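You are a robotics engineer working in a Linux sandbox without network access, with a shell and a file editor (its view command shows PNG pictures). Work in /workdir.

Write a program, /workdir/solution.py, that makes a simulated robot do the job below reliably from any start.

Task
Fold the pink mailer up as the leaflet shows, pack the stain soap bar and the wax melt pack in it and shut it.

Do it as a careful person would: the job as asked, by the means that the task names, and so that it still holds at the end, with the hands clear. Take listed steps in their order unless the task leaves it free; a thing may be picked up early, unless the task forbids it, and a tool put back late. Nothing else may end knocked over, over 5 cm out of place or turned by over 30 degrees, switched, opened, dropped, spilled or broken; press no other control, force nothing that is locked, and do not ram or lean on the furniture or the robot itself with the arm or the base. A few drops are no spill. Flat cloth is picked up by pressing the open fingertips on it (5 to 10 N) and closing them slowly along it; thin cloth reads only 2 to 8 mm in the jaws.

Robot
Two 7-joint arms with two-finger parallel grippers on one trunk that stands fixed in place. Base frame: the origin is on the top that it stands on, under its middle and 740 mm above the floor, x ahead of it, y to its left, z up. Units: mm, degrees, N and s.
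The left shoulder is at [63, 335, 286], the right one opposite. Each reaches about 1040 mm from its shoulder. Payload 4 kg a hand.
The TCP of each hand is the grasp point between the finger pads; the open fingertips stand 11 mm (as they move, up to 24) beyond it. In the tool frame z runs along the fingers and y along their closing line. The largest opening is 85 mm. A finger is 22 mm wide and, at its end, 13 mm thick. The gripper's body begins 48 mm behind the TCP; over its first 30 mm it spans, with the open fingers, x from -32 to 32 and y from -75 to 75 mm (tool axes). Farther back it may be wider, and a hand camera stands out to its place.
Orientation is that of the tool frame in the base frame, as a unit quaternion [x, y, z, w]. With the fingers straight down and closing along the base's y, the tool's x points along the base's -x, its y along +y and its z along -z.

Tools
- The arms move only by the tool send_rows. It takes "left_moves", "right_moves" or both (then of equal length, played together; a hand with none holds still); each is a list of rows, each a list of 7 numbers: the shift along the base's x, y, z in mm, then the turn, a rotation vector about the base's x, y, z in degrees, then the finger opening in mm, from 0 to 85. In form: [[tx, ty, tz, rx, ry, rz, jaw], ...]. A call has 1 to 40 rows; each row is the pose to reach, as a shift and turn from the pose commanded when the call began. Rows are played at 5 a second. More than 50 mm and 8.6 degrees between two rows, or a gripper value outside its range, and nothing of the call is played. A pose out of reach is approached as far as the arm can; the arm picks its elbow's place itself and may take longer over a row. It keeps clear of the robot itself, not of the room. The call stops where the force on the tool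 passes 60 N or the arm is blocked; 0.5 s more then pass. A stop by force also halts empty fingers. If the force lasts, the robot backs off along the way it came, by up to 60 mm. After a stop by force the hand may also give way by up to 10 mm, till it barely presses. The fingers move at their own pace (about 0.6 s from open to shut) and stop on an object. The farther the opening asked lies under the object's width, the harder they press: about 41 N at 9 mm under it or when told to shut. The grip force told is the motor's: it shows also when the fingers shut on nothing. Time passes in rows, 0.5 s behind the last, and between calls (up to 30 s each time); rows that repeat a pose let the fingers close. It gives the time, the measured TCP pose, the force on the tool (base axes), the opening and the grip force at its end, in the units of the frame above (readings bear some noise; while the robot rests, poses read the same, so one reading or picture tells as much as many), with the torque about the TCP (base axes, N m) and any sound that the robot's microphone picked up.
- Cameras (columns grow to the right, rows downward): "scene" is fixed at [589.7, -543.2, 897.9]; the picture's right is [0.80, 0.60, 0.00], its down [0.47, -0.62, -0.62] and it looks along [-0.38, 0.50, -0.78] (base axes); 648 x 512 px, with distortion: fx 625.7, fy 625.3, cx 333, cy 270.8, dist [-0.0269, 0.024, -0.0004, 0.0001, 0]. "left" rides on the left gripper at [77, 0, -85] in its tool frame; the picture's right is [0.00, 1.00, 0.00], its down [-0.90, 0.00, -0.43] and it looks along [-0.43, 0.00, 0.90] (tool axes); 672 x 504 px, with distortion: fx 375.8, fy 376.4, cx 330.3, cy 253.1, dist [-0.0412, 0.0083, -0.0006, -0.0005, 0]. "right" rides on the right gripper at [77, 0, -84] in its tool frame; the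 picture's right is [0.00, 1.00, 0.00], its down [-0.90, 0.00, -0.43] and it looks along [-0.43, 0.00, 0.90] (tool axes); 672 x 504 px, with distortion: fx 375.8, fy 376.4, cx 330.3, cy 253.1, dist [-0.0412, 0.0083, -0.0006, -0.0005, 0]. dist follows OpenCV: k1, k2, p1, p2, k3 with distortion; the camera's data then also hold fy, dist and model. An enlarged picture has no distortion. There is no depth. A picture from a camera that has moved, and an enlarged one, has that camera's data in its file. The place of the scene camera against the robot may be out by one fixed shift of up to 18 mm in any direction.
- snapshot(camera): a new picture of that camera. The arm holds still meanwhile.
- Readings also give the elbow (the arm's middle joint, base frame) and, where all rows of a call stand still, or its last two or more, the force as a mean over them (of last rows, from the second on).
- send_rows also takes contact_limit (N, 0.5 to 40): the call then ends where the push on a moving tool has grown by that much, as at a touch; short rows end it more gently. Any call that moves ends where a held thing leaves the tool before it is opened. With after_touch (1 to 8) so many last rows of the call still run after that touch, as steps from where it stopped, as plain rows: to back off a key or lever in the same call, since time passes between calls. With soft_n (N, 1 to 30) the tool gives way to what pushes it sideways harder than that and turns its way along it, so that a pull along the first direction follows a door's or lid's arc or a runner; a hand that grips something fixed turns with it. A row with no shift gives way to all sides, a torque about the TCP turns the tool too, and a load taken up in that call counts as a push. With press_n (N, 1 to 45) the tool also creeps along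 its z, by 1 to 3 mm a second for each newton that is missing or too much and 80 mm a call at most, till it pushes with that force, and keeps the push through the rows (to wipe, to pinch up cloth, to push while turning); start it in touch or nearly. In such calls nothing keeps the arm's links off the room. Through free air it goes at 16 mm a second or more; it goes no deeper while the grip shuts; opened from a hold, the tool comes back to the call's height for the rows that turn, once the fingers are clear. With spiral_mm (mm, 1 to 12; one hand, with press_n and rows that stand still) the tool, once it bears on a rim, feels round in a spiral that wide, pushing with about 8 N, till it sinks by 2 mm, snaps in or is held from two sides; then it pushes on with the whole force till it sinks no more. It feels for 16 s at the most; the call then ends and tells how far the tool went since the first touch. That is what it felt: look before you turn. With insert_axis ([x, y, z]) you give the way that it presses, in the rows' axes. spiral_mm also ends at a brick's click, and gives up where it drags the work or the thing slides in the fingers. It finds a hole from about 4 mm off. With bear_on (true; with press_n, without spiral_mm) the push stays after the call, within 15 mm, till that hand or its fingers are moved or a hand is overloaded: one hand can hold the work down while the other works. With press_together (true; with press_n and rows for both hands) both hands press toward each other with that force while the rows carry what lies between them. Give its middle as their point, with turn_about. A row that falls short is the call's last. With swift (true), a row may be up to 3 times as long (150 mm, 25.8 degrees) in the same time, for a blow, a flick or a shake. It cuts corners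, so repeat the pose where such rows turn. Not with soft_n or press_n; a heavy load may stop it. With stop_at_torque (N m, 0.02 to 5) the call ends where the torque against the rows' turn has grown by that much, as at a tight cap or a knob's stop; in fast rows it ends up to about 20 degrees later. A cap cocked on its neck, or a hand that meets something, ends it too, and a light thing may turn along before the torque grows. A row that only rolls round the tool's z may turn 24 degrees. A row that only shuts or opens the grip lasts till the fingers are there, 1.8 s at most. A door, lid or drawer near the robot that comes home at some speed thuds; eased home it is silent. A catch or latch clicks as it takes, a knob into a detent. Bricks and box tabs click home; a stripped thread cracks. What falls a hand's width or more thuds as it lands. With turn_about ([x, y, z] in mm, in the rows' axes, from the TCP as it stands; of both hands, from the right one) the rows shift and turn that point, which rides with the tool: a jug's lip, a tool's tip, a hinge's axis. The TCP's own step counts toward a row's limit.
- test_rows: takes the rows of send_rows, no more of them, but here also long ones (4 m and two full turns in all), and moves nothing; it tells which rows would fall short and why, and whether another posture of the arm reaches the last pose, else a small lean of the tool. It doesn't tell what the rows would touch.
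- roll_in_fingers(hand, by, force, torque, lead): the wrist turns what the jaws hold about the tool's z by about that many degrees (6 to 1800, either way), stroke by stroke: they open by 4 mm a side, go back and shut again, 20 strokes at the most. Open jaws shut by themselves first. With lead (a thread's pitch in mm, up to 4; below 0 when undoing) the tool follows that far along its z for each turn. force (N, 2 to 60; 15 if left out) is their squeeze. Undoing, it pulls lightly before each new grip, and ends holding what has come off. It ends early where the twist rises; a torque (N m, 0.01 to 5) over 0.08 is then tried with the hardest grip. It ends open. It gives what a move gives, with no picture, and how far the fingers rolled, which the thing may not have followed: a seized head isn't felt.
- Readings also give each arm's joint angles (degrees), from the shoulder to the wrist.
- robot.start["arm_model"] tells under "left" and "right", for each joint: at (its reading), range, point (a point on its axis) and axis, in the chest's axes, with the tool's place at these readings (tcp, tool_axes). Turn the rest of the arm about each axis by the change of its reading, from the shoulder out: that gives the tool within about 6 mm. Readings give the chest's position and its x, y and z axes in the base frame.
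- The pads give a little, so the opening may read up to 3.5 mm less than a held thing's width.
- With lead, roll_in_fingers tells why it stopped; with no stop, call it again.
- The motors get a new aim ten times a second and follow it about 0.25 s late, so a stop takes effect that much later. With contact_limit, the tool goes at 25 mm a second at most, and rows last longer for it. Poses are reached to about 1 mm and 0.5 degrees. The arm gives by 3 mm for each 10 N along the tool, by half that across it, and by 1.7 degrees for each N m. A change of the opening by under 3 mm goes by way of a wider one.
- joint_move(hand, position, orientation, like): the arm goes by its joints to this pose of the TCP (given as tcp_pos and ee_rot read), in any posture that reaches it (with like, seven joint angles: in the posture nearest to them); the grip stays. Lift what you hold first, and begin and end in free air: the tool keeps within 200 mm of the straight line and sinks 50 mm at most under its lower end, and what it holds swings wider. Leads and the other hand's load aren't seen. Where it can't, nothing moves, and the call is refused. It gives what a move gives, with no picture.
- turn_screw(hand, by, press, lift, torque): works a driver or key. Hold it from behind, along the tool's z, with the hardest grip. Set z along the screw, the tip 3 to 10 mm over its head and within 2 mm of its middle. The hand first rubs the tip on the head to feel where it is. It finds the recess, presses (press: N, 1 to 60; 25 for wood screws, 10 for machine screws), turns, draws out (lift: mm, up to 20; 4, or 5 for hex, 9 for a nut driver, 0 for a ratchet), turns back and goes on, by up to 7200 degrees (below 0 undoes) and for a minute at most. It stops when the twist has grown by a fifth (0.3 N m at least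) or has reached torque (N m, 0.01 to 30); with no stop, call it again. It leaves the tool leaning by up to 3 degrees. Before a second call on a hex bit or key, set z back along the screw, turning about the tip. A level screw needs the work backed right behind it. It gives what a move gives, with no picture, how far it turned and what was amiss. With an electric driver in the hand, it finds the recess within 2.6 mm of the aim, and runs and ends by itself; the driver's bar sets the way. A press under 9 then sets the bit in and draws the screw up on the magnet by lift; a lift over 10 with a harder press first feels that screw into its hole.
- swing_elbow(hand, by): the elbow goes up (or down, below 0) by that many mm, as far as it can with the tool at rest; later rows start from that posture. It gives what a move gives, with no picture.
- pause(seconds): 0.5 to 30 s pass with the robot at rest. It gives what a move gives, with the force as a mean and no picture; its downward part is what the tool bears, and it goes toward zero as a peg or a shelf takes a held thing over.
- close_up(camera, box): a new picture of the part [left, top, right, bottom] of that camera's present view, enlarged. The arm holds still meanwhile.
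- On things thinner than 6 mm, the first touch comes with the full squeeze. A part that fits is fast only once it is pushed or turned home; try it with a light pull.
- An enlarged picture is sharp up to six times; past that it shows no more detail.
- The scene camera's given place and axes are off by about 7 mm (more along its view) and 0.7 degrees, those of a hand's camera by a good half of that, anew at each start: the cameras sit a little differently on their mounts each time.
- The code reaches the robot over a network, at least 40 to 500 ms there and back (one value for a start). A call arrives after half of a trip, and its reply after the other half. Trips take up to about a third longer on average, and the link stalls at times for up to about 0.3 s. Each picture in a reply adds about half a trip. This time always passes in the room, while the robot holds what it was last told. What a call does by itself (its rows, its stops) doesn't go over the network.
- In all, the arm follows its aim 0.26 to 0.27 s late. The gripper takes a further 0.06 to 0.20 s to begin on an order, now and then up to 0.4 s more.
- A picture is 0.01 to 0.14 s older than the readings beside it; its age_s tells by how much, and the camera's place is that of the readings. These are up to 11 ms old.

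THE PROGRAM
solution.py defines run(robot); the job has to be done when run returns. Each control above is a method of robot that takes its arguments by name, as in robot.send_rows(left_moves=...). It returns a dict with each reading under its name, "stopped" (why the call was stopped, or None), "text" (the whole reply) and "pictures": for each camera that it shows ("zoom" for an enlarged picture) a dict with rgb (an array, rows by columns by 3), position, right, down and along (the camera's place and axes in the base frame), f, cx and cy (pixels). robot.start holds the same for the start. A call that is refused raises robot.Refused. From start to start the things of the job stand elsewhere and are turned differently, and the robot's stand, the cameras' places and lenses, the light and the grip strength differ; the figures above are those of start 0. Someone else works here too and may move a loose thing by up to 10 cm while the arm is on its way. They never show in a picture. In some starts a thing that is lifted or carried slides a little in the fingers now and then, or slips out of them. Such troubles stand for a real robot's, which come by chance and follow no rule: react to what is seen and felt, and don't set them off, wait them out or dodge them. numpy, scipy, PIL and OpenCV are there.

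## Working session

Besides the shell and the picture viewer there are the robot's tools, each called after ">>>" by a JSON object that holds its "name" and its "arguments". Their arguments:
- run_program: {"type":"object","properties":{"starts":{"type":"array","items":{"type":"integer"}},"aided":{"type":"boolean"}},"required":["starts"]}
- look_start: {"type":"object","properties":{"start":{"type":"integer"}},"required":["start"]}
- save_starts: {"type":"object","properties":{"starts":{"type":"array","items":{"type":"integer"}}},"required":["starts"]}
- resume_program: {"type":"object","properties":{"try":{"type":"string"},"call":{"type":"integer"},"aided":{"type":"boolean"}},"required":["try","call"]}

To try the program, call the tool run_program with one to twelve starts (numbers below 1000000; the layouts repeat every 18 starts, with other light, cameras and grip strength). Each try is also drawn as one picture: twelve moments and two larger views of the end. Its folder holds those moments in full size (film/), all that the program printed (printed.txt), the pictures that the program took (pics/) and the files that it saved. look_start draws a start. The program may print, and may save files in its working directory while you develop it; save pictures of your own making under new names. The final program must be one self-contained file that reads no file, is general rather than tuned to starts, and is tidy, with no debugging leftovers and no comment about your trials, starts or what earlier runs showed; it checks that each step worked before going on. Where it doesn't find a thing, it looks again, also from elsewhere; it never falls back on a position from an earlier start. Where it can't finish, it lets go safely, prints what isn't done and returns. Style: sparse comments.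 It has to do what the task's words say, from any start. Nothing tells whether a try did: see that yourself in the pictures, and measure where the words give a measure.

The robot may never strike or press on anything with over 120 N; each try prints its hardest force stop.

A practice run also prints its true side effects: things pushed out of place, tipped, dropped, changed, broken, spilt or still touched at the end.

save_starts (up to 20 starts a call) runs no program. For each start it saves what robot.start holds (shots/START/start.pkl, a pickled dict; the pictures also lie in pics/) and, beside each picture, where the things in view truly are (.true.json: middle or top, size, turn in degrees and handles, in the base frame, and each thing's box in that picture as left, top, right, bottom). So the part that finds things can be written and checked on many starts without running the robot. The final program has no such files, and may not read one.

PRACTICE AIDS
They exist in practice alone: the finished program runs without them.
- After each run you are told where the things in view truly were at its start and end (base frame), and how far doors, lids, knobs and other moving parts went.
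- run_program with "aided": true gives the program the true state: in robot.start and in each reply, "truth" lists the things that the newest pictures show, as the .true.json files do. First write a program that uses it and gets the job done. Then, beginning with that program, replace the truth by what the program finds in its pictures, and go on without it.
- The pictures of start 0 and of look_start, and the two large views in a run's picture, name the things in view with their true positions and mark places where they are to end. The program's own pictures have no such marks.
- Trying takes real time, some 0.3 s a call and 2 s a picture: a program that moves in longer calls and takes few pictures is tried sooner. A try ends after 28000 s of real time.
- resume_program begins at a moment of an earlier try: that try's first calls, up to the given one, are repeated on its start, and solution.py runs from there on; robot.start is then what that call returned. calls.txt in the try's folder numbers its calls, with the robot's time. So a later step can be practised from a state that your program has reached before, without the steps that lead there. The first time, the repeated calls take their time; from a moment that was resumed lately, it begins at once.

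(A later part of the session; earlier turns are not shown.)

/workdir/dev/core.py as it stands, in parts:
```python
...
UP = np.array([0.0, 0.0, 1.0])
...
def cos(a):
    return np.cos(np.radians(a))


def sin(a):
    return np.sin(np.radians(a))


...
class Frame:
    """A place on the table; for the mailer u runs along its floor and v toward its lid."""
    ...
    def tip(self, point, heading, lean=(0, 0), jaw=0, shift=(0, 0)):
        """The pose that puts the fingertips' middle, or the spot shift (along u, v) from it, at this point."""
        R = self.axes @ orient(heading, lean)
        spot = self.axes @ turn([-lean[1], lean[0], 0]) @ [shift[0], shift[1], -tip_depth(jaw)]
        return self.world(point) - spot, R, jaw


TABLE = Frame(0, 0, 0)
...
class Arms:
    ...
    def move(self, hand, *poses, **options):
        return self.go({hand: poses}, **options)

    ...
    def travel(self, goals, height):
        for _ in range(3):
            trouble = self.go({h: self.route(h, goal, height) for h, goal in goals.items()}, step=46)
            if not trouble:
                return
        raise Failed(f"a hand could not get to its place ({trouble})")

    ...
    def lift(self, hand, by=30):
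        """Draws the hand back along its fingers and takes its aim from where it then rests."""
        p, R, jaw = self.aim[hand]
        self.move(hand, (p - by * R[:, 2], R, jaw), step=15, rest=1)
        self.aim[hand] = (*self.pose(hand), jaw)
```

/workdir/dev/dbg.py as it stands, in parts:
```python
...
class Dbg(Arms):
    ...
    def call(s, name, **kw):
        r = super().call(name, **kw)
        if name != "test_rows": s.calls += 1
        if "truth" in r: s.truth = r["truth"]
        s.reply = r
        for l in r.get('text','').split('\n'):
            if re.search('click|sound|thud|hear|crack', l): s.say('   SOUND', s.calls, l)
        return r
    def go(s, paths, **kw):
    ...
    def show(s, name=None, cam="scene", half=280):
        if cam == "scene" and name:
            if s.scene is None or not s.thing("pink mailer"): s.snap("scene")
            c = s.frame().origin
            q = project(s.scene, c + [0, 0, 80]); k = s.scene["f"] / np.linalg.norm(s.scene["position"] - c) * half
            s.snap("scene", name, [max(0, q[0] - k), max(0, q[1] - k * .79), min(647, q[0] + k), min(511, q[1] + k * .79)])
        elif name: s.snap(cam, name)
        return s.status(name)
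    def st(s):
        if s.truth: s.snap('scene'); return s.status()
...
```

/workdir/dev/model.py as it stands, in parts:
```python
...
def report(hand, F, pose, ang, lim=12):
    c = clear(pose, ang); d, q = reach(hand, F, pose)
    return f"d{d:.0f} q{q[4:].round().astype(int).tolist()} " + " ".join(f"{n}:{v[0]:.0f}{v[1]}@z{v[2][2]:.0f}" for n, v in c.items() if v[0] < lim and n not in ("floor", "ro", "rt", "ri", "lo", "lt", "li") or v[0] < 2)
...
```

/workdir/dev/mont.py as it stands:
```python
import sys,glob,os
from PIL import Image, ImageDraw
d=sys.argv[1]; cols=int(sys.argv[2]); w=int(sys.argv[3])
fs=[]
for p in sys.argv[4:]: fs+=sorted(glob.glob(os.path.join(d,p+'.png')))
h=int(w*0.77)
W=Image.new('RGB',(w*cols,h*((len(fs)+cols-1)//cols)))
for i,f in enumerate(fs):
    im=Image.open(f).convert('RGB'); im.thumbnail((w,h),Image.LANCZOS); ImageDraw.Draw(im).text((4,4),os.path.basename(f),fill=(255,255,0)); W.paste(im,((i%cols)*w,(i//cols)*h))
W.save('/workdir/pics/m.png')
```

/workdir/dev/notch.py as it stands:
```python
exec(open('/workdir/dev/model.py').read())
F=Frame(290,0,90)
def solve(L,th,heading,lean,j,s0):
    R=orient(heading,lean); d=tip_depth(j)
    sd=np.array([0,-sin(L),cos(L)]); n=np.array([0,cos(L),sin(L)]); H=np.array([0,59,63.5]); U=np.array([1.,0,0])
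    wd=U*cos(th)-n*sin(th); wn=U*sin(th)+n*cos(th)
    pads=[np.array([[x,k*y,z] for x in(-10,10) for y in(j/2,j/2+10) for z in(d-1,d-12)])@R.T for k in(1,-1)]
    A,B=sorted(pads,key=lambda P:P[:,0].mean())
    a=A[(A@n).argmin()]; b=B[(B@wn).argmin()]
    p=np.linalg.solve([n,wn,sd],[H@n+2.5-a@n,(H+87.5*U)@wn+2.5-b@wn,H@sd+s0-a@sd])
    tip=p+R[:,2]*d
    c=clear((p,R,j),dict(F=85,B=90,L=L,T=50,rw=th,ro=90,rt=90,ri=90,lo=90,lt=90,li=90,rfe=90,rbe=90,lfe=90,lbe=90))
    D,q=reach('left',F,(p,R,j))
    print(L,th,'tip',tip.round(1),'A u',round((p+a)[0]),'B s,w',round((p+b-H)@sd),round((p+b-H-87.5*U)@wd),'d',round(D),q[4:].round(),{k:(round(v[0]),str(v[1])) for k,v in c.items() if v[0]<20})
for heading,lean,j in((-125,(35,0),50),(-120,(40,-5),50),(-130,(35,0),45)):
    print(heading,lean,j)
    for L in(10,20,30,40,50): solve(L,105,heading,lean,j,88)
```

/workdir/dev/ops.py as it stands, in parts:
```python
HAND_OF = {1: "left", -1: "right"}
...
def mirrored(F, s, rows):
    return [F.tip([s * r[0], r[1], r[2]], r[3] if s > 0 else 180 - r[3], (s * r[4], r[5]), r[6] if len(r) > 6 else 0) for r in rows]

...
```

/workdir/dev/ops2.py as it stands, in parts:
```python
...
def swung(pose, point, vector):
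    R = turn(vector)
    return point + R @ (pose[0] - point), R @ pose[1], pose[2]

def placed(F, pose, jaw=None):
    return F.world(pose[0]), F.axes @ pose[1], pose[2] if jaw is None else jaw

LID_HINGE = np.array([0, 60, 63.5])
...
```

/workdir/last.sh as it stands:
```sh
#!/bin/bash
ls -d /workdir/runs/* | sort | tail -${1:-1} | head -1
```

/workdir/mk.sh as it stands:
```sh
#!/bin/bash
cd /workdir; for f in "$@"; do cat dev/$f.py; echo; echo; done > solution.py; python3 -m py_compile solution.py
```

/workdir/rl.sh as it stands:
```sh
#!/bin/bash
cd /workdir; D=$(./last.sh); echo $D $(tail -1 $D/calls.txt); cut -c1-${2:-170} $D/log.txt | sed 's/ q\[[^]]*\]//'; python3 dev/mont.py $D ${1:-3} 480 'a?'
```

View /workdir/pics/m.png

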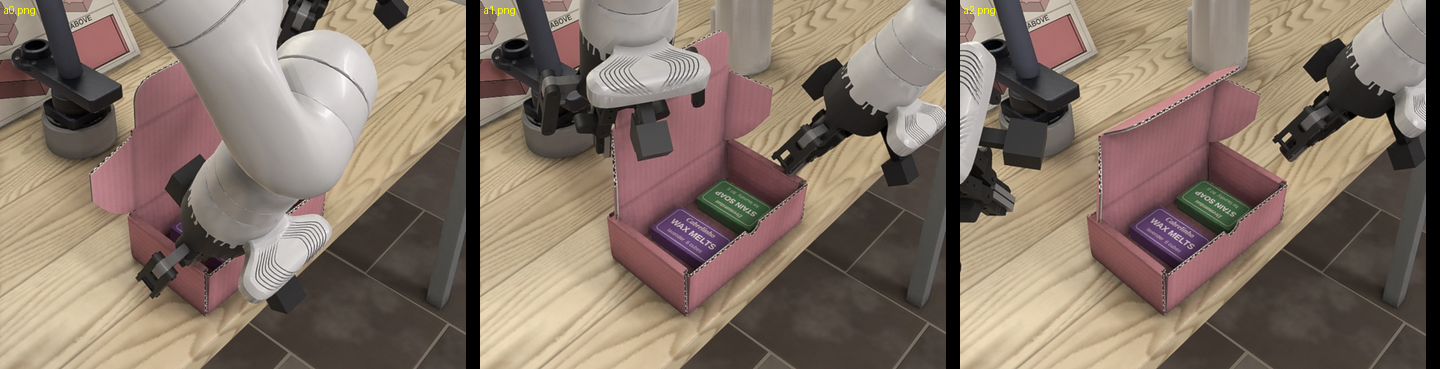

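```bash
cd /workdir
sed -i '/^for heading/,$d' dev/notch.py; cat >> dev/notch.py <<'E'
for heading,lean,j in((-130,(40,-12),50),):
    print(heading,lean,j)
    for L in(0,10,20,30,40,50,55): solve(L,108,heading,lean,j,98)
E
python3 dev/notch.py
```

```text
-130 (40, -12) 50
0 108 tip [ 73.5  57.4 134.6] A u 62 B s,w 59 25 d 257 [-67.  46.  89.] {'L': (-1, 'pad+'), 'T': (-1, 'inner+'), 'rw': (0, 'pad-')}
10 108 tip [ 71.5  40.3 133.6] A u 60 B s,w 64 31 d 273 [-66.  47.  87.] {'L': (-1, 'pad+'), 'T': (-1, 'inner+'), 'rw': (0, 'pad-')}
20 108 tip [ 70.   21.6 137.8] A u 52 B s,w 79 36 d 291 [-63.  48.  84.] {'L': (0, 'pad+'), 'T': (2, 'pad+'), 'rw': (0, 'pad-')}
30 108 tip [ 69.1   5.9 130.9] A u 51 B s,w 86 39 d 304 [-62.  48.  84.] {'L': (0, 'pad+'), 'T': (5, 'pad+'), 'rw': (0, 'pad-')}
40 108 tip [ 68.7  -8.3 121.5] A u 50 B s,w 93 40 d 315 [-63.  48.  85.] {'L': (0, 'pad+'), 'T': (7, 'pad+'), 'rw': (0, 'pad-')}
50 108 tip [ 68.6 -20.7 109.7] A u 50 B s,w 100 41 d 324 [-63.  48.  86.] {'L': (0, 'pad+'), 'T': (9, 'inner-'), 'rw': (3, 'pad-'), 'ro': (18, 'pad-'), 'rt': (18, 'pad-'), 'ri': (18, 'pad-')}
55 108 tip [ 68.7 -26.1 103.1] A u 50 B s,w 104 40 d 328 [-64.  47.  87.] {'F': (19, 'pad-'), 'L': (0, 'pad+'), 'T': (11, 'pad+'), 'rfe': (15, 'pad-'), 'rw': (4, 'pad-'), 'ro': (11, 'pad-'), 'rt': (11, 'pad-'), 'ri': (12, 'pad-')}
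```

```bash
cd /workdir; cat >> dev/ops2.py <<'E'

def corner_paths(F, rows):
    return {HAND_OF[s]: mirrored(F, s, [(*r, -130, 40, -12, 50) for r in rows]) for s in (1, -1)}
E
cat > dev/e32.py <<'E'
def run(robot):
    g = Dbg(robot); F = g.st()
    g.move("left", F.tip([190, -50, 120], -90, (8, -20)))
    g.travel({h: p[0] for h, p in corner_paths(F, [(190, 40, 150)]).items()}, 140)
    g.go(corner_paths(F, [(150, 62, 140), (115, 58, 136)])); g.st()
    g.go(corner_paths(F, [(92, 46, 135), (74, 36, 135)]), step=6); g.show("a0")
    g.go(corner_paths(F, [(70, 22, 134), (69, 9, 125)]), step=6); g.st()
    g.go(corner_paths(F, [(68, -1, 113), (68, -9, 100)]), step=6); g.show("a1")
    g.go(corner_paths(F, [(85, -5, 118), (150, 0, 170)]), step=10); g.show("a2")
E
./mk.sh core dbg ops ops2 e32
```

```text
(no output)
```

>>> {"name": "resume_program", "arguments": {"try": "056_start10", "call": 304, "aided": true}}

```text
start 10: the program ran to its end; ended at 551 s after 13 calls; force stops 0; side effects: none; picture: runs/057_start10/film.png
truly, at the start (base frame, mm): pink mailer middle [214.0, 93.0, 2.0], turned 112.0 degrees; stain soap bar middle [166.0, 394.0, 10.0], turned -157.0 degrees; pink mailer inside top [210.0, 92.0, 3.0], turned 112.0 degrees; wax melt pack middle [89.0, -202.0, 10.0], turned -3.0 degrees; pink mailer left front ear middle [343.0, 15.0, 2.0], turned to -0.0 degrees (shut 90.0, open 0.0); pink mailer front wall middle [298.0, 128.0, 2.0], turned to 0.0 degrees (shut 90.0, open 0.0); pink mailer left outer wall middle [264.0, -27.0, 2.0], turned to -0.0 degrees (shut 90.0, open 0.0); pink mailer left wall top middle [277.0, -59.0, 2.0], turned to 0.0 degrees (shut 90.0, open 0.0); pink mailer left inner wall middle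 [290.0, -91.0, 2.0], turned to 0.0 degrees (shut 90.0, open 0.0); pink mailer left back ear middle [178.0, -53.0, 2.0], turned to 0.0 degrees (shut 90.0, open 0.0); pink mailer right front ear middle [250.0, 239.0, 2.0], turned to -0.0 degrees (shut 90.0, open 0.0); pink mailer back wall middle [130.0, 59.0, 2.0], turned to -0.0 degrees (shut 90.0, open 0.0); pink mailer right outer wall middle [165.0, 213.0, 2.0], turned to -0.0 degrees (shut 90.0, open 0.0); pink mailer right wall top middle [151.0, 246.0, 2.0], turned to 0.0 degrees (shut 90.0, open 0.0); pink mailer left lid wing middle [90.0, -77.0, 2.0], turned to 0.0 degrees (shut 90.0, open 0.0)
truly, at the end (base frame, mm): pink mailer middle [330.0, -9.0, 2.0], turned 87.0 degrees; stain soap bar middle [328.0, 40.0, 13.0], turned 179.0 degrees; pink mailer inside top [326.0, -9.0, 3.0], turned 87.0 degrees; wax melt pack middle [324.0, -34.0, 13.0], turned -2.0 degrees; pink mailer right lid wing middle [313.0, 90.0, 115.0], turned to 61.2 degrees (shut 90.0, open 0.0); pink mailer left lid wing middle [301.0, -106.0, 115.0], turned to 60.8 degrees (shut 90.0, open 0.0); pink mailer right wall top middle [336.0, 86.0, 64.0], turned to 94.0 degrees (shut 90.0, open 0.0); pink mailer left wall top middle [324.0, -104.0, 64.0], turned to 93.9 degrees (shut 90.0, open 0.0); pink mailer tuck flap middle [327.0, -9.0, 188.0], turned to 46.6 degrees (shut 90.0, open 0.0); pink mailer right back ear middle [304.0, 88.0, 31.0], turned to 89.5 degrees (shut 90.0, open 0.0); pink mailer right outer wall middle [336.0, 89.0, 33.0], turned to 89.6 degrees (shut 90.0, open 0.0); pink mailer left outer wall middle [324.0, -108.0, 33.0], turned to 89.6 degrees (shut 90.0, open 0.0); pink mailer right inner wall middle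 [335.0, 82.0, 33.0], turned to 85.4 degrees (shut 90.0, open 0.0); pink mailer left inner wall middle [324.0, -100.0, 33.0], turned to 85.4 degrees (shut 90.0, open 0.0); pink mailer lid middle [287.0, -7.0, 120.0], turned to 13.9 degrees (shut 90.0, open 0.0); pink mailer right front ear middle [371.0, 84.0, 34.0], turned to 89.5 degrees (shut 90.0, open 0.0)
truly, parts that move: pink mailer left front ear turns from 90 (shut) to 0 (open) degrees: -0 at the start, -0 to 90 on the way, 89.5 at the end; pink mailer front wall turns from 90 (shut) to 0 (open) degrees: 0 at the start, 0 to 85.2 on the way, 85.2 at the end; pink mailer left outer wall turns from 90 (shut) to 0 (open) degrees: -0 at the start, -0 to 90.4 on the way, 89.6 at the end; pink mailer left wall top turns from 90 (shut) to 0 (open) degrees: 0 at the start, 0 to 94.2 on the way, 93.9 at the end; pink mailer left inner wall turns from 90 (shut) to 0 (open) degrees: 0 at the start, 0 to 85.4 on the way, 85.4 at the end; pink mailer left back ear turns from 90 (shut) to 0 (open) degrees: 0 at the start, 0 to 0 on the way, 0 at the end; pink mailer right front ear turns from 90 (shut) to 0 (open) degrees: -0 at the start, -0 to 89.5 on the way, 89.5 at the end; pink mailer back wall turns from 90 (shut) to 0 (open) degrees: -0 at the start, -0 to 91.2 on the way, 91.2 at the end
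```

```bash
cd /workdir; ./rl.sh 3 150
```

```text
/workdir/runs/057_start10 317 550.8 s close_up
  ==  #1 B=91 F=85 L=7 T=47 lfe=90 lt=94 lw=52 rfe=90 ri=85 ro=90 rt=94 rw=50 [292.4, -7.7] 86.8 tilt 0
#2 t534 l tip[190,-51,119] e[0.1,-0.8,-0.8] F[0.6,0.0,0.2] w0.0 rw=50 rt=94 rfe=90 ro=90 ri=85 lw=52 lt=94 T=47 F=85 L=
#3 t537 l tip[190,40,149] e[-0.1,-0.5,-0.7] F[-1.1,0.8,0.5] w49.8 li=85
#3 t537 r tip[-189,40,149] e[1.1,-0.3,-0.6] F[0.2,0.4,0.1] w49.7 
#4 t539 l tip[115,58,136] e[-0.2,-0.2,0.6] F[0.1,-0.2,-0.4] w49.8 
#4 t539 r tip[-115,59,134] e[-0.1,0.4,-1.6] F[-0.7,0.4,0.6] w49.7 
  ==  #5 L=7 T=47 lfe=90 li=85 lo=90 lt=94 lw=52 rfe=90 ri=85 ro=90 rt=94 rw=50 [292.3, -8.0] 86.8 tilt 0
#6 t542 l tip[74,44,135] e[0.1,-0.4,-0.2] F[1.6,-0.2,0.7] w50.1 lw=101 rw=101
#6 t542 r tip[-75,44,134] e[-0.4,-0.4,-0.7] F[-2.2,0.6,0.5] w50.0 
  == a0 #7 L=7 T=47 lfe=90 li=85 lo=90 lt=94 lw=101 rfe=90 ri=85 ro=90 rt=94 rw=100 [300.7, -8.0] 86.8 tilt 0
#8 t544 l tip[69,30,125] e[0.2,-0.2,-0.4] F[3.1,0.6,0.4] w50.1 rw=107 lw=108 L=15
#8 t544 r tip[-69,31,125] e[-0.2,-0.3,-0.4] F[-1.2,0.1,0.0] w50.0 
  ==  #9 L=15 T=47 lfe=90 li=85 lo=90 lt=94 lw=108 rfe=90 ri=85 ro=90 rt=94 rw=107 [314.3, -8.7] 87.1 tilt 0
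#10 t547 l tip[68,15,100] e[-0.3,-0.3,-0.3] F[2.4,1.8,2.7] w50.7 L=34
#10 t547 r tip[-68,16,100] e[-0.3,0.1,-0.5] F[-1.0,-0.5,0.0] w50.0 
  == a1 #11 L=34 T=47 lfe=90 li=85 lo=90 lt=94 lw=106 rfe=90 ri=85 ro=90 rt=94 rw=107 [317.0, -9.0] 87.1 tilt 0
#12 t551 l tip[149,37,169] e[-0.1,-0.8,-0.5] F[0.1,-0.6,0.7] w49.6 rw=61 lw=61 L=14
#12 t551 r tip[-151,37,170] e[0.3,-0.4,-0.3] F[0.7,0.4,-0.1] w49.6 
  == a2 #13 L=14 T=47 lfe=90 li=85 lo=90 lt=94 lw=61 rfe=90 ri=85 ro=90 rt=94 rw=61 [330.0, -9.0] 86.8 tilt 0
```

View /workdir/pics/m.png

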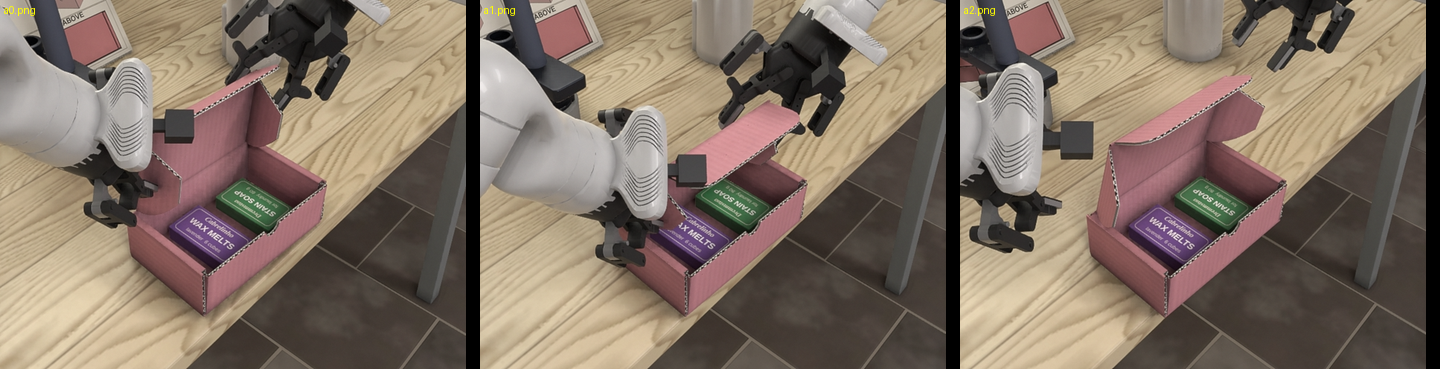

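```bash
cd /workdir
cat >> dev/ops2.py <<'E'

def ridge_pose(s, lid, flap, reach, back=0):
    """Open fingertips on lid and flap, each this far from the crease between them."""
    half = 90 - flap / 2
    jaw, depth = 2 * (reach * sin(half) + 1.5 * cos(half)), reach * cos(half) - 1.5 * sin(half) + 1
    pose = TABLE.tip([s * 35, 60, 178.5 - depth + back], 90 - 90 * s, (10 * s, 0), jaw)
    return swung(swung(pose, LID_HINGE + 115 * UP, [-half, 0, 0]), LID_HINGE, [lid, 0, 0])
E
cat > dev/e33.py <<'E'
def run(robot):
    g = Dbg(robot); F = g.st()
    g.move("left", F.tip([190, -50, 120], -90, (8, -20)))
    g.travel({h: p[0] for h, p in corner_paths(F, [(190, 40, 150)]).items()}, 140)
    g.go(corner_paths(F, [(150, 58, 152), (115, 54, 152)])); g.st()
    g.go(corner_paths(F, [(92, 48, 151), (73, 43, 149)]), step=6); g.st()
    g.go(corner_paths(F, [(70, 37, 144), (69, 26, 134), (68, 11, 118)]), step=6); g.st()
    g.go(corner_paths(F, [(68, -1, 103), (70, -9, 99)]), step=6); F = g.show("a0")
    g.go(corner_paths(F, [(92, -9, 99)]), step=6); g.st()
    g.move("right", *corner_paths(F, [(98, 0, 115), (130, 0, 150)])["right"]); F = g.st()
    g.travel({"right": placed(F, ridge_pose(-1, 48, 47, 36, 30))}, 200)
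    g.move("right", placed(F, ridge_pose(-1, 48, 47, 34)), step=8); g.st()
    g.move("right", *[placed(F, ridge_pose(-1, 49, t, 32)) for t in np.arange(54, 119, 8)], rest=2); g.show("a1")
    g.move("left", *corner_paths(F, [(98, 0, 115), (130, 0, 150)])["left"]); g.st()
    g.move("right", *[placed(F, ridge_pose(-1, l, 118, 32)) for l in (52, 55, 58, 61, 64, 66)], rest=1); g.show("a2")
    P = lambda z: F.tip([55, 15, z], 0, (25, 0))
    g.travel({"left": P(110)}, 150)
    g.move("left", P(88), step=6); g.st()
    g.move("right", placed(F, ridge_pose(-1, 66, 118, 32, 10), 45), placed(F, ridge_pose(-1, 66, 118, 32, 70), 45)); g.show("a3")
    g.move("right", F.tip([-200, -60, 150], 180, (-10, -10)))
    g.move("left", P(75), P(62), step=4, rest=2); g.show("a4")
    g.lift("left", 60); g.call("pause", seconds=3); g.show("a5")
E
./mk.sh core dbg ops ops2 e33
```

```text
(no output)
```

>>> {"name": "resume_program", "arguments": {"try": "056_start10", "call": 304, "aided": true}}

```text
start 10: the program ran to its end; ended at 587 s after 35 calls; force stops 0; side effects: none; picture: runs/058_start10/film.png
truly, at the start (base frame, mm): pink mailer middle [214.0, 93.0, 2.0], turned 112.0 degrees; stain soap bar middle [166.0, 394.0, 10.0], turned -157.0 degrees; pink mailer inside top [210.0, 92.0, 3.0], turned 112.0 degrees; wax melt pack middle [89.0, -202.0, 10.0], turned -3.0 degrees; pink mailer left front ear middle [343.0, 15.0, 2.0], turned to -0.0 degrees (shut 90.0, open 0.0); pink mailer front wall middle [298.0, 128.0, 2.0], turned to 0.0 degrees (shut 90.0, open 0.0); pink mailer left outer wall middle [264.0, -27.0, 2.0], turned to -0.0 degrees (shut 90.0, open 0.0); pink mailer left wall top middle [277.0, -59.0, 2.0], turned to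 0.0 degrees (shut 90.0, open 0.0); pink mailer left inner wall middle [290.0, -91.0, 2.0], turned to 0.0 degrees (shut 90.0, open 0.0); pink mailer left back ear middle [178.0, -53.0, 2.0], turned to 0.0 degrees (shut 90.0, open 0.0); pink mailer right front ear middle [250.0, 239.0, 2.0], turned to -0.0 degrees (shut 90.0, open 0.0); pink mailer back wall middle [130.0, 59.0, 2.0], turned to -0.0 degrees (shut 90.0, open 0.0); pink mailer right outer wall middle [165.0, 213.0, 2.0], turned to -0.0 degrees (shut 90.0, open 0.0); pink mailer right wall top middle [151.0, 246.0, 2.0], turned to 0.0 degrees (shut 90.0, open 0.0); pink mailer left lid wing middle [90.0, -77.0, 2.0], turned to 0.0 degrees (shut 90.0, open 0.0)
truly, at the end (base frame, mm): pink mailer middle [304.0, 3.0, 2.0], turned 78.0 degrees; stain soap bar middle [312.0, 54.0, 13.0], turned 170.0 degrees; wax melt pack middle [296.0, -21.0, 13.0], turned -10.0 degrees; pink mailer right lid wing middle [327.0, 88.0, 70.0], turned to 88.4 degrees (shut 90.0, open 0.0); pink mailer right wall top middle [324.0, 96.0, 64.0], turned to 93.9 degrees (shut 90.0, open 0.0); pink mailer lid middle [297.0, 5.0, 91.0], turned to 61.5 degrees (shut 90.0, open 0.0); pink mailer right inner wall middle [323.0, 93.0, 33.0], turned to 85.4 degrees (shut 90.0, open 0.0); pink mailer right outer wall middle [325.0, 100.0, 33.0], turned to 89.6 degrees (shut 90.0, open 0.0); pink mailer right front ear middle [359.0, 89.0, 34.0], turned to 89.5 degrees (shut 90.0, open 0.0); pink mailer tuck flap middle [375.0, -12.0, 119.0], turned to 23.4 degrees (shut 90.0, open 0.0); pink mailer back wall middle [247.0, 16.0, 33.0], turned to 91.2 degrees (shut 90.0, open 0.0); pink mailer front wall middle [364.0, -10.0, 33.0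], turned to 85.0 degrees (shut 90.0, open 0.0); pink mailer left lid wing middle [290.0, -83.0, 70.0], turned to 88.4 degrees (shut 90.0, open 0.0); pink mailer left wall top middle [284.0, -90.0, 64.0], turned to 93.8 degrees (shut 90.0, open 0.0); pink mailer left front ear middle [318.0, -97.0, 34.0], turned to 89.5 degrees (shut 90.0, open 0.0); pink mailer left inner wall middle [285.0, -86.0, 33.0], turned to 85.5 degrees (shut 90.0, open 0.0)
truly, parts that move: pink mailer left front ear turns from 90 (shut) to 0 (open) degrees: -0 at the start, -0 to 89.5 on the way, 89.5 at the end; pink mailer front wall turns from 90 (shut) to 0 (open) degrees: 0 at the start, 0 to 85.2 on the way, 85 at the end; pink mailer left outer wall turns from 90 (shut) to 0 (open) degrees: -0 at the start, -0 to 89.6 on the way, 89.6 at the end; pink mailer left wall top turns from 90 (shut) to 0 (open) degrees: 0 at the start, 0 to 93.9 on the way, 93.8 at the end; pink mailer left inner wall turns from 90 (shut) to 0 (open) degrees: 0 at the start, 0 to 85.5 on the way, 85.5 at the end; pink mailer left back ear turns from 90 (shut) to 0 (open) degrees: 0 at the start, 0 to 0 on the way, 0 at the end; pink mailer right front ear turns from 90 (shut) to 0 (open) degrees: -0 at the start, -0 to 89.5 on the way, 89.5 at the end; pink mailer back wall turns from 90 (shut) to 0 (open) degrees: -0 at the start, -0 to 91.2 on the way, 91.2 at the end
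```

```bash
cd /workdir; ./rl.sh 3 150
```

```text
/workdir/runs/058_start10 339 587.2 s close_up
  ==  #1 B=91 F=85 L=7 T=47 lt=94 lw=52 rbe=90 rfe=90 ri=85 ro=90 rt=94 rw=50 [292.4, -7.7] 86.8 tilt 0
#2 t534 l tip[190,-50,119] e[-0.3,-0.3,-1.0] F[0.2,0.2,0.2] w0.0 rw=50 rt=94 rfe=90 ro=90 ri=85 lw=52 rbe=90 lt=94 T=47
#3 t537 l tip[190,40,150] e[-0.2,-0.2,-0.2] F[-1.1,0.8,0.5] w49.8 li=85 lfe=90
#3 t537 r tip[-189,39,149] e[0.5,-1.0,-0.5] F[0.2,0.4,0.1] w49.7 
#4 t539 l tip[115,53,152] e[-0.1,-0.8,-0.2] F[0.1,-0.2,-0.4] w49.8 
#4 t539 r tip[-115,54,151] e[-0.3,-0.3,-1.4] F[-0.7,0.3,0.6] w49.7 
  ==  #5 L=7 T=47 li=85 lo=90 lt=94 lw=52 rbe=90 rfe=90 ri=85 ro=90 rt=94 rw=50 [292.3, -8.0] 86.8 tilt 0
#6 t542 l tip[74,44,149] e[0.5,-0.3,0.3] F[2.5,-0.2,-0.6] w50.0 lw=106 rw=104
#6 t542 r tip[-73,45,149] e[-0.1,0.4,-0.4] F[-3.5,0.1,-0.6] w50.0 
  ==  #7 L=9 T=47 lfe=90 li=85 lo=90 lt=94 lw=106 rbe=90 ri=85 ro=90 rt=94 rw=104 [293.7, -8.0] 86.8 tilt 0
#8 t544 l tip[68,15,118] e[0.2,-0.2,-0.3] F[3.2,0.9,0.1] w50.3 rw=107 L=27
#8 t544 r tip[-68,15,118] e[-0.3,-0.2,-0.4] F[-1.4,0.8,1.6] w50.5 
  ==  #9 L=27 T=47 lfe=90 li=85 lo=90 lt=94 lw=107 rbe=90 ri=85 ro=90 rt=94 rw=107 [296.7, -8.0] 86.8 tilt 0
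#10 t547 l tip[71,4,99] e[0.0,-0.2,-0.2] F[1.6,0.7,2.4] w50.3 lw=103 rw=103 L=41
#10 t547 r tip[-70,5,99] e[-0.3,-0.5,-0.2] F[-1.2,0.3,1.5] w50.5 
  == a0 #11 L=41 lfe=90 li=85 lo=90 lt=94 lw=103 rbe=90 rfe=90 ri=85 ro=90 rt=94 rw=103 [306.0, -9.0] 87.1 tilt 0
#12 t549 l tip[90,13,99] e[0.2,-0.0,-0.4] F[-0.0,0.8,0.6] w50.1 rw=87 lw=87 L=36
#12 t549 r tip[-94,14,99] e[0.3,0.5,-0.4] F[-0.4,-0.4,0.7] w49.9 
  ==  #13 L=36 lfe=90 li=85 lo=90 lt=94 lw=87 rbe=90 rfe=90 ri=85 ro=90 rt=94 rw=87 [328.3, -8.0] 87.1 tilt 0
#14 t551 r tip[-132,22,150] e[-0.1,0.0,-0.3] F[0.3,0.4,-0.7] w49.5 B=91
  ==  #15 B=91 L=35 T=46 lo=90 lt=94 lw=86 rbe=90 rfe=90 ri=85 ro=90 rt=94 rw=87 [328.7, -8.1] 86.8 tilt 0
#16 t557 r tip[-34,-21,156] e[0.7,-0.3,-0.2] F[0.3,0.8,-0.5] w67.5 
#17 t558 r tip[-34,-29,130] e[0.8,-0.1,1.6] F[-0.0,0.1,3.7] w63.9 T=50 L=46
  ==  #18 F=85 L=46 T=50 lfe=90 lt=94 lw=88 rbe=90 rfe=90 ri=85 ro=90 rt=94 rw=88 [328.9, -8.2] 86.8 tilt 0
#19 t562 r tip[-35,-45,113] e[-0.4,-0.7,0.1] F[-0.5,-1.2,2.5] w35.4 T=70 L=58 lw=88
  == a1 #20 F=85 L=58 T=70 lfe=90 lt=94 lw=88 rbe=90 rfe=90 ri=85 ro=90 rt=94 rw=88 [308.3, -1.2] 78.7 tilt 0
#21 t564 l tip[125,-3,150] e[-0.7,0.5,0.2] F[0.1,1.5,0.1] w49.7 
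  ==  #22 F=85 L=58 T=70 lfe=90 li=86 lo=90 lt=94 lw=88 ri=85 ro=90 rt=94 rw=88 [308.3, -1.4] 78.7 tilt 0
#23 t566 r tip[-33,-58,88] e[-0.1,-0.4,0.1] F[-0.6,-1.7,1.1] w35.3 T=65 L=72 rw=89
  == a2 #24 F=85 L=72 T=65 lfe=90 li=86 lo=90 lt=94 lw=89 ri=85 ro=90 rt=94 rw=89 [306.3, -0.2] 78.0 tilt 0
#25 t572 l tip[48,-1,109] e[-0.5,-0.3,-0.9] F[-0.7,-0.5,0.6] w0.0 
#26 t573 l tip[49,-2,88] e[-0.4,-0.5,0.2] F[-0.4,-0.9,2.3] w0.0 T=60
  ==  #27 F=85 L=74 T=59 lfe=90 lt=94 lw=89 rbe=90 rfe=90 ri=85 ro=90 rt=94 rw=89 [305.3, -0.2] 78.0 tilt 0
#28 t575 r tip[-27,-99,146] e[-0.6,0.1,-0.2] F[0.7,0.2,-0.5] w45.3 L=74 T=47
  == a3 #29 B=91 F=85 L=74 T=47 lt=94 lw=89 rbe=90 rfe=90 ri=85 ro=90 rt=94 rw=89 [305.3, 0.1] 77.7 tilt 0
#30 t578 r tip[-191,-116,149] e[-0.0,0.2,-1.2] F[-0.5,-0.0,0.5] w0.0 
#31 t581 l tip[49,-3,71] e[-0.3,-1.5,8.7] F[5.0,0.4,27.0] w0.0 L=88 T=6
  == a4 #32 B=91 F=85 L=88 T=6 lt=94 lw=89 rbe=90 rfe=90 ri=85 ro=90 rt=94 rw=89 [305.3, 0.1] 77.7 tilt 0
#33 t583 l tip[71,1,116] e[-0.3,0.6,-0.6] F[-0.5,0.6,-0.3] w0.0 L=62 T=23
  == a5 #35 B=91 F=85 L=62 T=23 lt=94 lw=88 rbe=90 rfe=90 ri=85 ro=90 rt=94 rw=88 [304.1, 3.3] 78.0 tilt 0
```

View /workdir/pics/m.png

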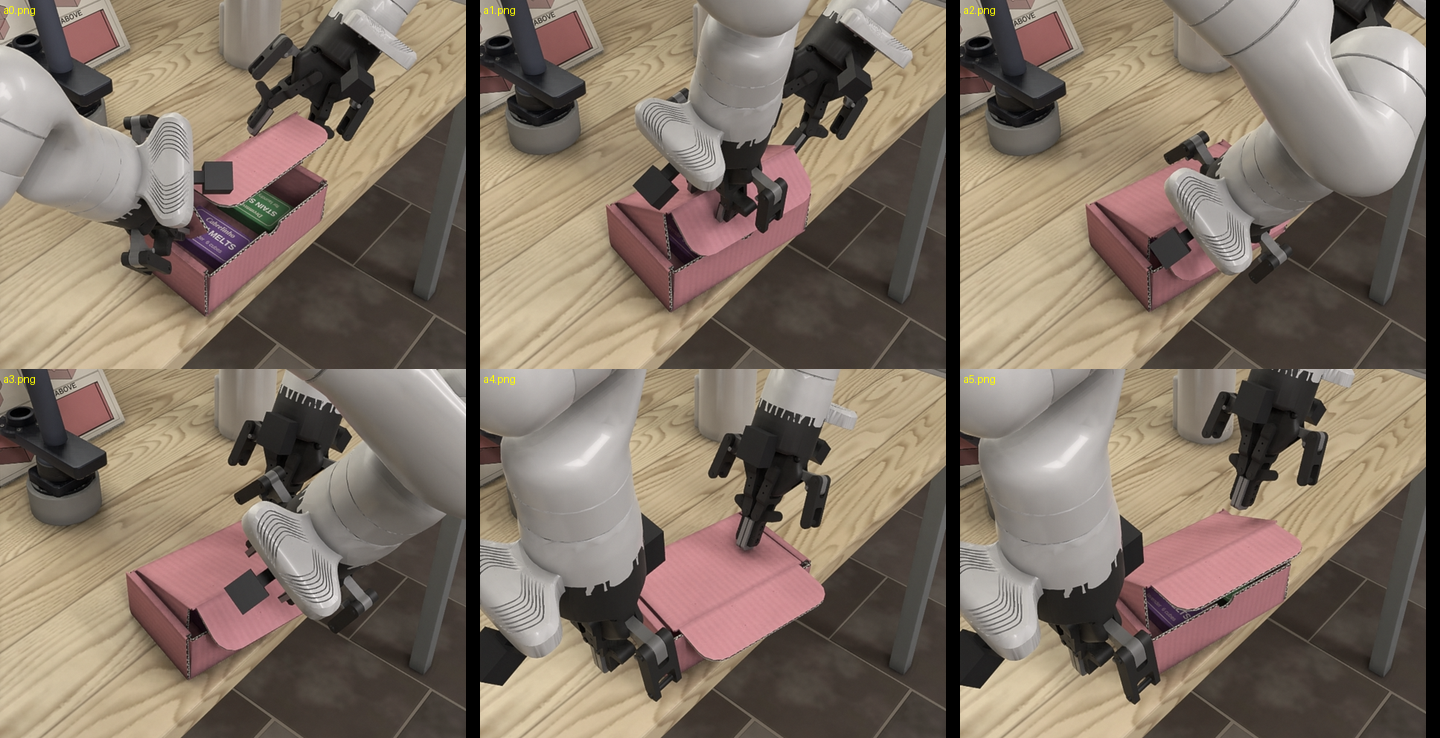

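```bash
cd /workdir
cat >> dev/ops2.py <<'E'

def corner_pose(s, lid, u, up, back=0):
    return swung(mirrored(TABLE, s, [(u, 56 + back, 63.5 + up, -125, 40, 0, 50)])[0], LID_HINGE, [lid, 0, 0])

def corners_at(F, rows):
    return {HAND_OF[s]: [placed(F, corner_pose(s, *r)) for r in rows] for s in (1, -1)}
E
cat > dev/e34.py <<'E'
def run(robot):
    g = Dbg(robot); F = g.st()
    g.move("left", F.tip([190, -50, 120], -90, (8, -20)))
    g.travel({h: p[0] for h, p in corners_at(F, [(12, 170, 90, 15)]).items()}, 140)
    g.go(corners_at(F, [(12, 115, 86, 16)])); g.st()
    g.go(corners_at(F, [(11, 92, 86, 8), (11, 73, 85, 2)]), step=6); g.st()
    g.go(corners_at(F, [(l, 72, 85 - (l - 11) * .22) for l in (16, 22, 28, 34)]), step=9); g.st()
    g.go(corners_at(F, [(l, 72, 85 - (l - 11) * .22) for l in (40, 46, 52, 58)]), step=9); F = g.show("a0")
    g.go(corners_at(F, [(58, 84, 74, 3), (58, 100, 74, 22), (58, 140, 80, 50)]), step=14); F = g.show("a1")
    S = lambda v, z: F.tip([0, v, z], 90, (10, 12), 60)
    g.move("left", F.tip([200, 20, 170], -60, (10, -10), 60))
    g.travel({"left": S(100, 150), "right": placed(F, ridge_pose(-1, 48, 47, 42, 40))}, 200)
    g.move("left", S(95, 30), S(72, 25), step=15); g.st()
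    g.move("right", placed(F, ridge_pose(-1, 48, 47, 42)), step=8); g.st()
    for part in ((54, 62, 70, 78, 86), (94, 102, 110, 118)):
        g.move("right", *[placed(F, ridge_pose(-1, 49, t, 42 - (t - 47) * .155)) for t in part], rest=2); g.st()
    g.show("a2")
    g.move("right", *[placed(F, ridge_pose(-1, l, 118, 31)) for l in (52, 55, 58, 61, 64, 66)], rest=1); g.show("a3")
E
./mk.sh core dbg ops ops2 e34; python3 - <<'E'
exec(open('/workdir/dev/model.py').read()); exec(open('/workdir/dev/ops.py').read()); exec(open('/workdir/dev/ops2.py').read())
F=Frame(292,-8,87)
A=dict(F=85,B=90,ro=90,rt=90,ri=90,lo=90,lt=90,li=90,rfe=90,rbe=90,lfe=90,lbe=90)
print(report('left',F,corner_pose(1,12,170,90,15),dict(A,L=8,T=47,rw=52),20))
print(report('left',F,corner_pose(1,12,115,86,16),dict(A,L=8,T=47,rw=52),20))
for l in (11,34,58): print(l,report('left',F,corner_pose(1,l,72,85-(l-11)*.22),dict(A,L=l,T=47,rw=105),20))
print(report('left',F,TABLE.tip([0,72,25],90,(10,12),60),dict(A,L=40,T=47,rw=90,lw=90),30))
E
```

```text
d279 q[-46, 56, 80] 
d270 q[-56, 51, 78] L:12pad+@z168 T:17pad+@z174 rw:12pad+@z168
11 d281 q[-64, 47, 76] L:1pad+@z175 T:1pad+@z178 rw:1pad-@z133
34 d383 q[-50, 64, 55] L:1pad+@z154 T:-1inner+@z161 rw:1pad-@z107
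58 d472 q[-45, 82, 39] L:0inner+@z125 T:-1inner+@z122 rfe:14pad-@z67 rw:1pad-@z75 rt:-1pad-@z65 ri:-1pad-@z65
d297 q[-89, -7, -158] B:-0pad+@z20 L:0inner+@z63 rbe:14knuckle+@z68 rw:10knuckle+@z68 table:15pad+@z15
```

```bash
cd /workdir; python3 - <<'E'
s=open('/workdir/dev/e34.py').read()
s=s.replace('85 - (l - 11) * .22','86 - (l - 11) * .1').replace('(40, 46, 52, 58)','(39, 44, 49, 54)').replace('(58, 84, 74, 3), (58, 100, 74, 22), (58, 140, 80, 50)','(54, 84, 82, 3), (54, 100, 82, 22), (54, 140, 86, 50)').replace('S(95, 30), S(72, 25)','S(95, 44), S(72, 42)').replace('(10, 12), 60)','(0, 12), 60)')
open('/workdir/dev/e34.py','w').write(s)
E
./mk.sh core dbg ops ops2 e34
```

```text
(no output)
```

>>> {"name": "resume_program", "arguments": {"try": "056_start10", "call": 304, "aided": true}}

```text
start 10: the program crashed; ended at 561 s after 17 calls; force stops 0; side effects: none; picture: runs/059_start10/film.png
truly, at the start (base frame, mm): pink mailer middle [214.0, 93.0, 2.0], turned 112.0 degrees; stain soap bar middle [166.0, 394.0, 10.0], turned -157.0 degrees; pink mailer inside top [210.0, 92.0, 3.0], turned 112.0 degrees; wax melt pack middle [89.0, -202.0, 10.0], turned -3.0 degrees; pink mailer left front ear middle [343.0, 15.0, 2.0], turned to -0.0 degrees (shut 90.0, open 0.0); pink mailer front wall middle [298.0, 128.0, 2.0], turned to 0.0 degrees (shut 90.0, open 0.0); pink mailer left outer wall middle [264.0, -27.0, 2.0], turned to -0.0 degrees (shut 90.0, open 0.0); pink mailer left wall top middle [277.0, -59.0, 2.0], turned to 0.0 degrees (shut 90.0, open 0.0); pink mailer left inner wall middle [290.0, -91.0, 2.0], turned to 0.0 degrees (shut 90.0, open 0.0); pink mailer left back ear middle [178.0, -53.0, 2.0], turned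 to 0.0 degrees (shut 90.0, open 0.0); pink mailer right front ear middle [250.0, 239.0, 2.0], turned to -0.0 degrees (shut 90.0, open 0.0); pink mailer back wall middle [130.0, 59.0, 2.0], turned to -0.0 degrees (shut 90.0, open 0.0); pink mailer right outer wall middle [165.0, 213.0, 2.0], turned to -0.0 degrees (shut 90.0, open 0.0); pink mailer right wall top middle [151.0, 246.0, 2.0], turned to 0.0 degrees (shut 90.0, open 0.0); pink mailer left lid wing middle [90.0, -77.0, 2.0], turned to 0.0 degrees (shut 90.0, open 0.0)
truly, at the end (base frame, mm): pink mailer middle [301.0, -7.0, 2.0], turned 87.0 degrees; stain soap bar middle [299.0, 43.0, 13.0], turned 179.0 degrees; pink mailer inside top [297.0, -6.0, 3.0], turned 87.0 degrees; wax melt pack middle [295.0, -31.0, 13.0], turned -1.0 degrees; pink mailer tuck flap middle [319.0, -8.0, 177.0], turned to 46.5 degrees (shut 90.0, open 0.0); pink mailer lid middle [268.0, -5.0, 116.0], turned to 24.3 degrees (shut 90.0, open 0.0); pink mailer left lid wing middle [283.0, -97.0, 107.0], turned to 80.4 degrees (shut 90.0, open 0.0); pink mailer right lid wing middle [294.0, 85.0, 107.0], turned to 79.8 degrees (shut 90.0, open 0.0); pink mailer left wall top middle [295.0, -102.0, 64.0], turned to 93.9 degrees (shut 90.0, open 0.0); pink mailer back wall middle [242.0, -3.0, 33.0], turned to 91.2 degrees (shut 90.0, open 0.0); pink mailer right wall top middle [306.0, 89.0, 64.0], turned to 94.0 degrees (shut 90.0, open 0.0); pink mailer left inner wall middle [295.0, -98.0, 33.0], turned to 85.4 degrees (shut 90.0, open 0.0); pink mailer left front ear middle [330.0, -104.0, 34.0], turned to 89.5 degrees (shut 90.0, open 0.0); pink mailer left outer wall middle [295.0, -105.0, 33.0], turned to 89.5 degrees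 (shut 90.0, open 0.0); pink mailer front wall middle [362.0, -10.0, 33.0], turned to 85.2 degrees (shut 90.0, open 0.0); pink mailer right inner wall middle [306.0, 85.0, 33.0], turned to 85.4 degrees (shut 90.0, open 0.0)
truly, parts that move: pink mailer left front ear turns from 90 (shut) to 0 (open) degrees: -0 at the start, -0 to 89.5 on the way, 89.5 at the end; pink mailer front wall turns from 90 (shut) to 0 (open) degrees: 0 at the start, 0 to 85.2 on the way, 85.2 at the end; pink mailer left outer wall turns from 90 (shut) to 0 (open) degrees: -0 at the start, -0 to 89.6 on the way, 89.5 at the end; pink mailer left wall top turns from 90 (shut) to 0 (open) degrees: 0 at the start, 0 to 93.9 on the way, 93.9 at the end; pink mailer left inner wall turns from 90 (shut) to 0 (open) degrees: 0 at the start, 0 to 85.4 on the way, 85.4 at the end; pink mailer left back ear turns from 90 (shut) to 0 (open) degrees: 0 at the start, 0 to 0 on the way, 0 at the end; pink mailer right front ear turns from 90 (shut) to 0 (open) degrees: -0 at the start, -0 to 89.5 on the way, 89.5 at the end; pink mailer back wall turns from 90 (shut) to 0 (open) degrees: -0 at the start, -0 to 91.2 on the way, 91.2 at the end
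Traceback (most recent call last):
  File "solution.py", line 493, in run
    g.travel({"left": S(100, 150), "right": placed(F, ridge_pose(-1, 48, 47, 42, 40))}, 200)
    ~~~~~~~~^^^^^^^^^^^^^^^^^^^^^^^^^^^^^^^^^^^^^^^^^^^^^^^^^^^^^^^^^^^^^^^^^^^^^^^^^^^^^^^^
  File "solution.py", line 197, in travel
    raise Failed(f"a hand could not get to its place ({trouble})")
<run_path>.Failed: a hand could not get to its place (out of reach)
```

```bash
cd /workdir; ./rl.sh 2 150
```

```text
/workdir/runs/059_start10 321 560.4 s send_rows
  ==  #1 B=91 F=85 L=7 T=47 lt=94 lw=52 rbe=90 rfe=90 ri=85 ro=90 rt=94 rw=50 [292.4, -7.7] 86.8 tilt 0
#2 t534 l tip[190,-51,119] e[0.1,-0.8,-0.8] F[0.6,0.0,0.2] w0.0 rw=50 rt=94 rfe=90 ro=90 ri=85 lw=52 rbe=90 lt=94 T=47 
#3 t537 l tip[170,51,153] e[0.2,-0.5,-0.6] F[-1.0,0.7,0.4] w49.8 li=85 lfe=90
#3 t537 r tip[-169,51,153] e[0.8,-0.7,-0.8] F[0.2,0.4,0.1] w49.7 
#4 t538 l tip[115,54,150] e[-0.6,-0.3,-0.1] F[0.1,-0.1,-0.5] w49.8 
#4 t538 r tip[-115,54,149] e[-0.4,0.2,-1.4] F[-0.6,0.8,0.4] w49.7 
  ==  #5 L=7 T=47 lfe=90 li=85 lo=90 lt=94 lw=52 rbe=90 ri=85 ro=90 rt=94 rw=50 [292.3, -8.0] 86.8 tilt 0
#6 t541 l tip[73,43,146] e[-0.2,0.2,-0.1] F[2.1,-0.3,-0.7] w50.0 lw=98 rw=99
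#6 t541 r tip[-73,43,146] e[-0.2,0.7,-0.5] F[-3.2,0.2,-0.2] w50.0 
  ==  #7 L=8 T=47 lfe=90 li=85 lo=90 lt=94 lw=98 rbe=90 ri=85 ro=90 rt=94 rw=99 [293.7, -8.0] 86.8 tilt 0
#8 t544 l tip[73,14,131] e[0.9,-0.0,-0.1] F[4.3,0.7,0.8] w50.3 L=30
#8 t544 r tip[-73,14,130] e[-0.8,-0.0,-0.4] F[-2.2,0.4,-0.1] w50.5 
  ==  #9 L=30 T=47 lfe=90 li=85 lo=90 lt=94 lw=98 rbe=90 ri=85 ro=90 rt=94 rw=98 [296.3, -8.0] 87.1 tilt 0
#10 t546 l tip[73,-5,108] e[0.6,-0.6,-0.7] F[2.7,-1.0,1.9] w50.3 L=52
#10 t546 r tip[-73,-5,108] e[-1.0,-1.0,-0.5] F[-3.1,0.0,0.9] w49.7 
  == a0 #11 L=52 T=47 lfe=90 li=85 lo=90 lt=94 lw=98 rfe=90 ri=85 ro=90 rt=94 rw=99 [296.7, -8.0] 87.1 tilt 0
#12 t549 l tip[138,22,151] e[0.1,-0.3,-0.6] F[-0.7,-0.3,0.4] w49.7 rw=80 lw=80
#12 t549 r tip[-142,21,152] e[-0.3,-0.2,0.5] F[-0.5,-0.0,-0.1] w49.6 
  == a1 #13 T=46 lfe=90 li=85 lo=90 lt=94 lw=80 rbe=90 rfe=90 ri=85 ro=90 rt=94 rw=80 [300.7, -6.7] 86.8 tilt 0
#14 t552 l tip[199,19,171] e[-0.7,-0.6,0.6] F[-0.4,0.7,0.4] w60.8 L=24
#15 t558 l tip[33,87,181] e[34.0,-14.1,30.9] F[-0.3,-0.5,0.0] w60.8 B=91
#15 t558 r tip[-35,-18,162] e[0.2,-0.5,-1.0] F[0.4,0.2,0.1] w78.8 
    ['left hand out of reach, approached as far as the arm can: row 26 (row 26: joint 6, 7 at its end (1 is at the shoulder); short by 7.0 mm and 7.0 
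#16 t559 l tip[34,88,181] e[34.3,-13.0,31.0] F[0.4,-0.1,-0.3] w60.8 
#16 t559 r tip[-35,-18,188] e[-0.4,-0.4,24.7] F[0.1,0.7,0.0] w78.8 
    ['left hand out of reach, approached as far as the arm can: row 2 (row 2: joint 6, 7 at its end (1 is at the shoulder); short by 7.0 mm and 7.0 de
#17 t560 l tip[34,89,182] e[34.2,-12.7,32.0] F[0.0,0.9,-0.3] w60.8 
#17 t560 r tip[-35,-17,187] e[-0.0,0.7,24.4] F[0.4,0.5,0.2] w78.8 
    ['left hand out of reach, approached as far as the arm can: row 2 (row 2: joint 6, 7 at its end (1 is at the shoulder); short by 7.0 mm and 7.0 de
```

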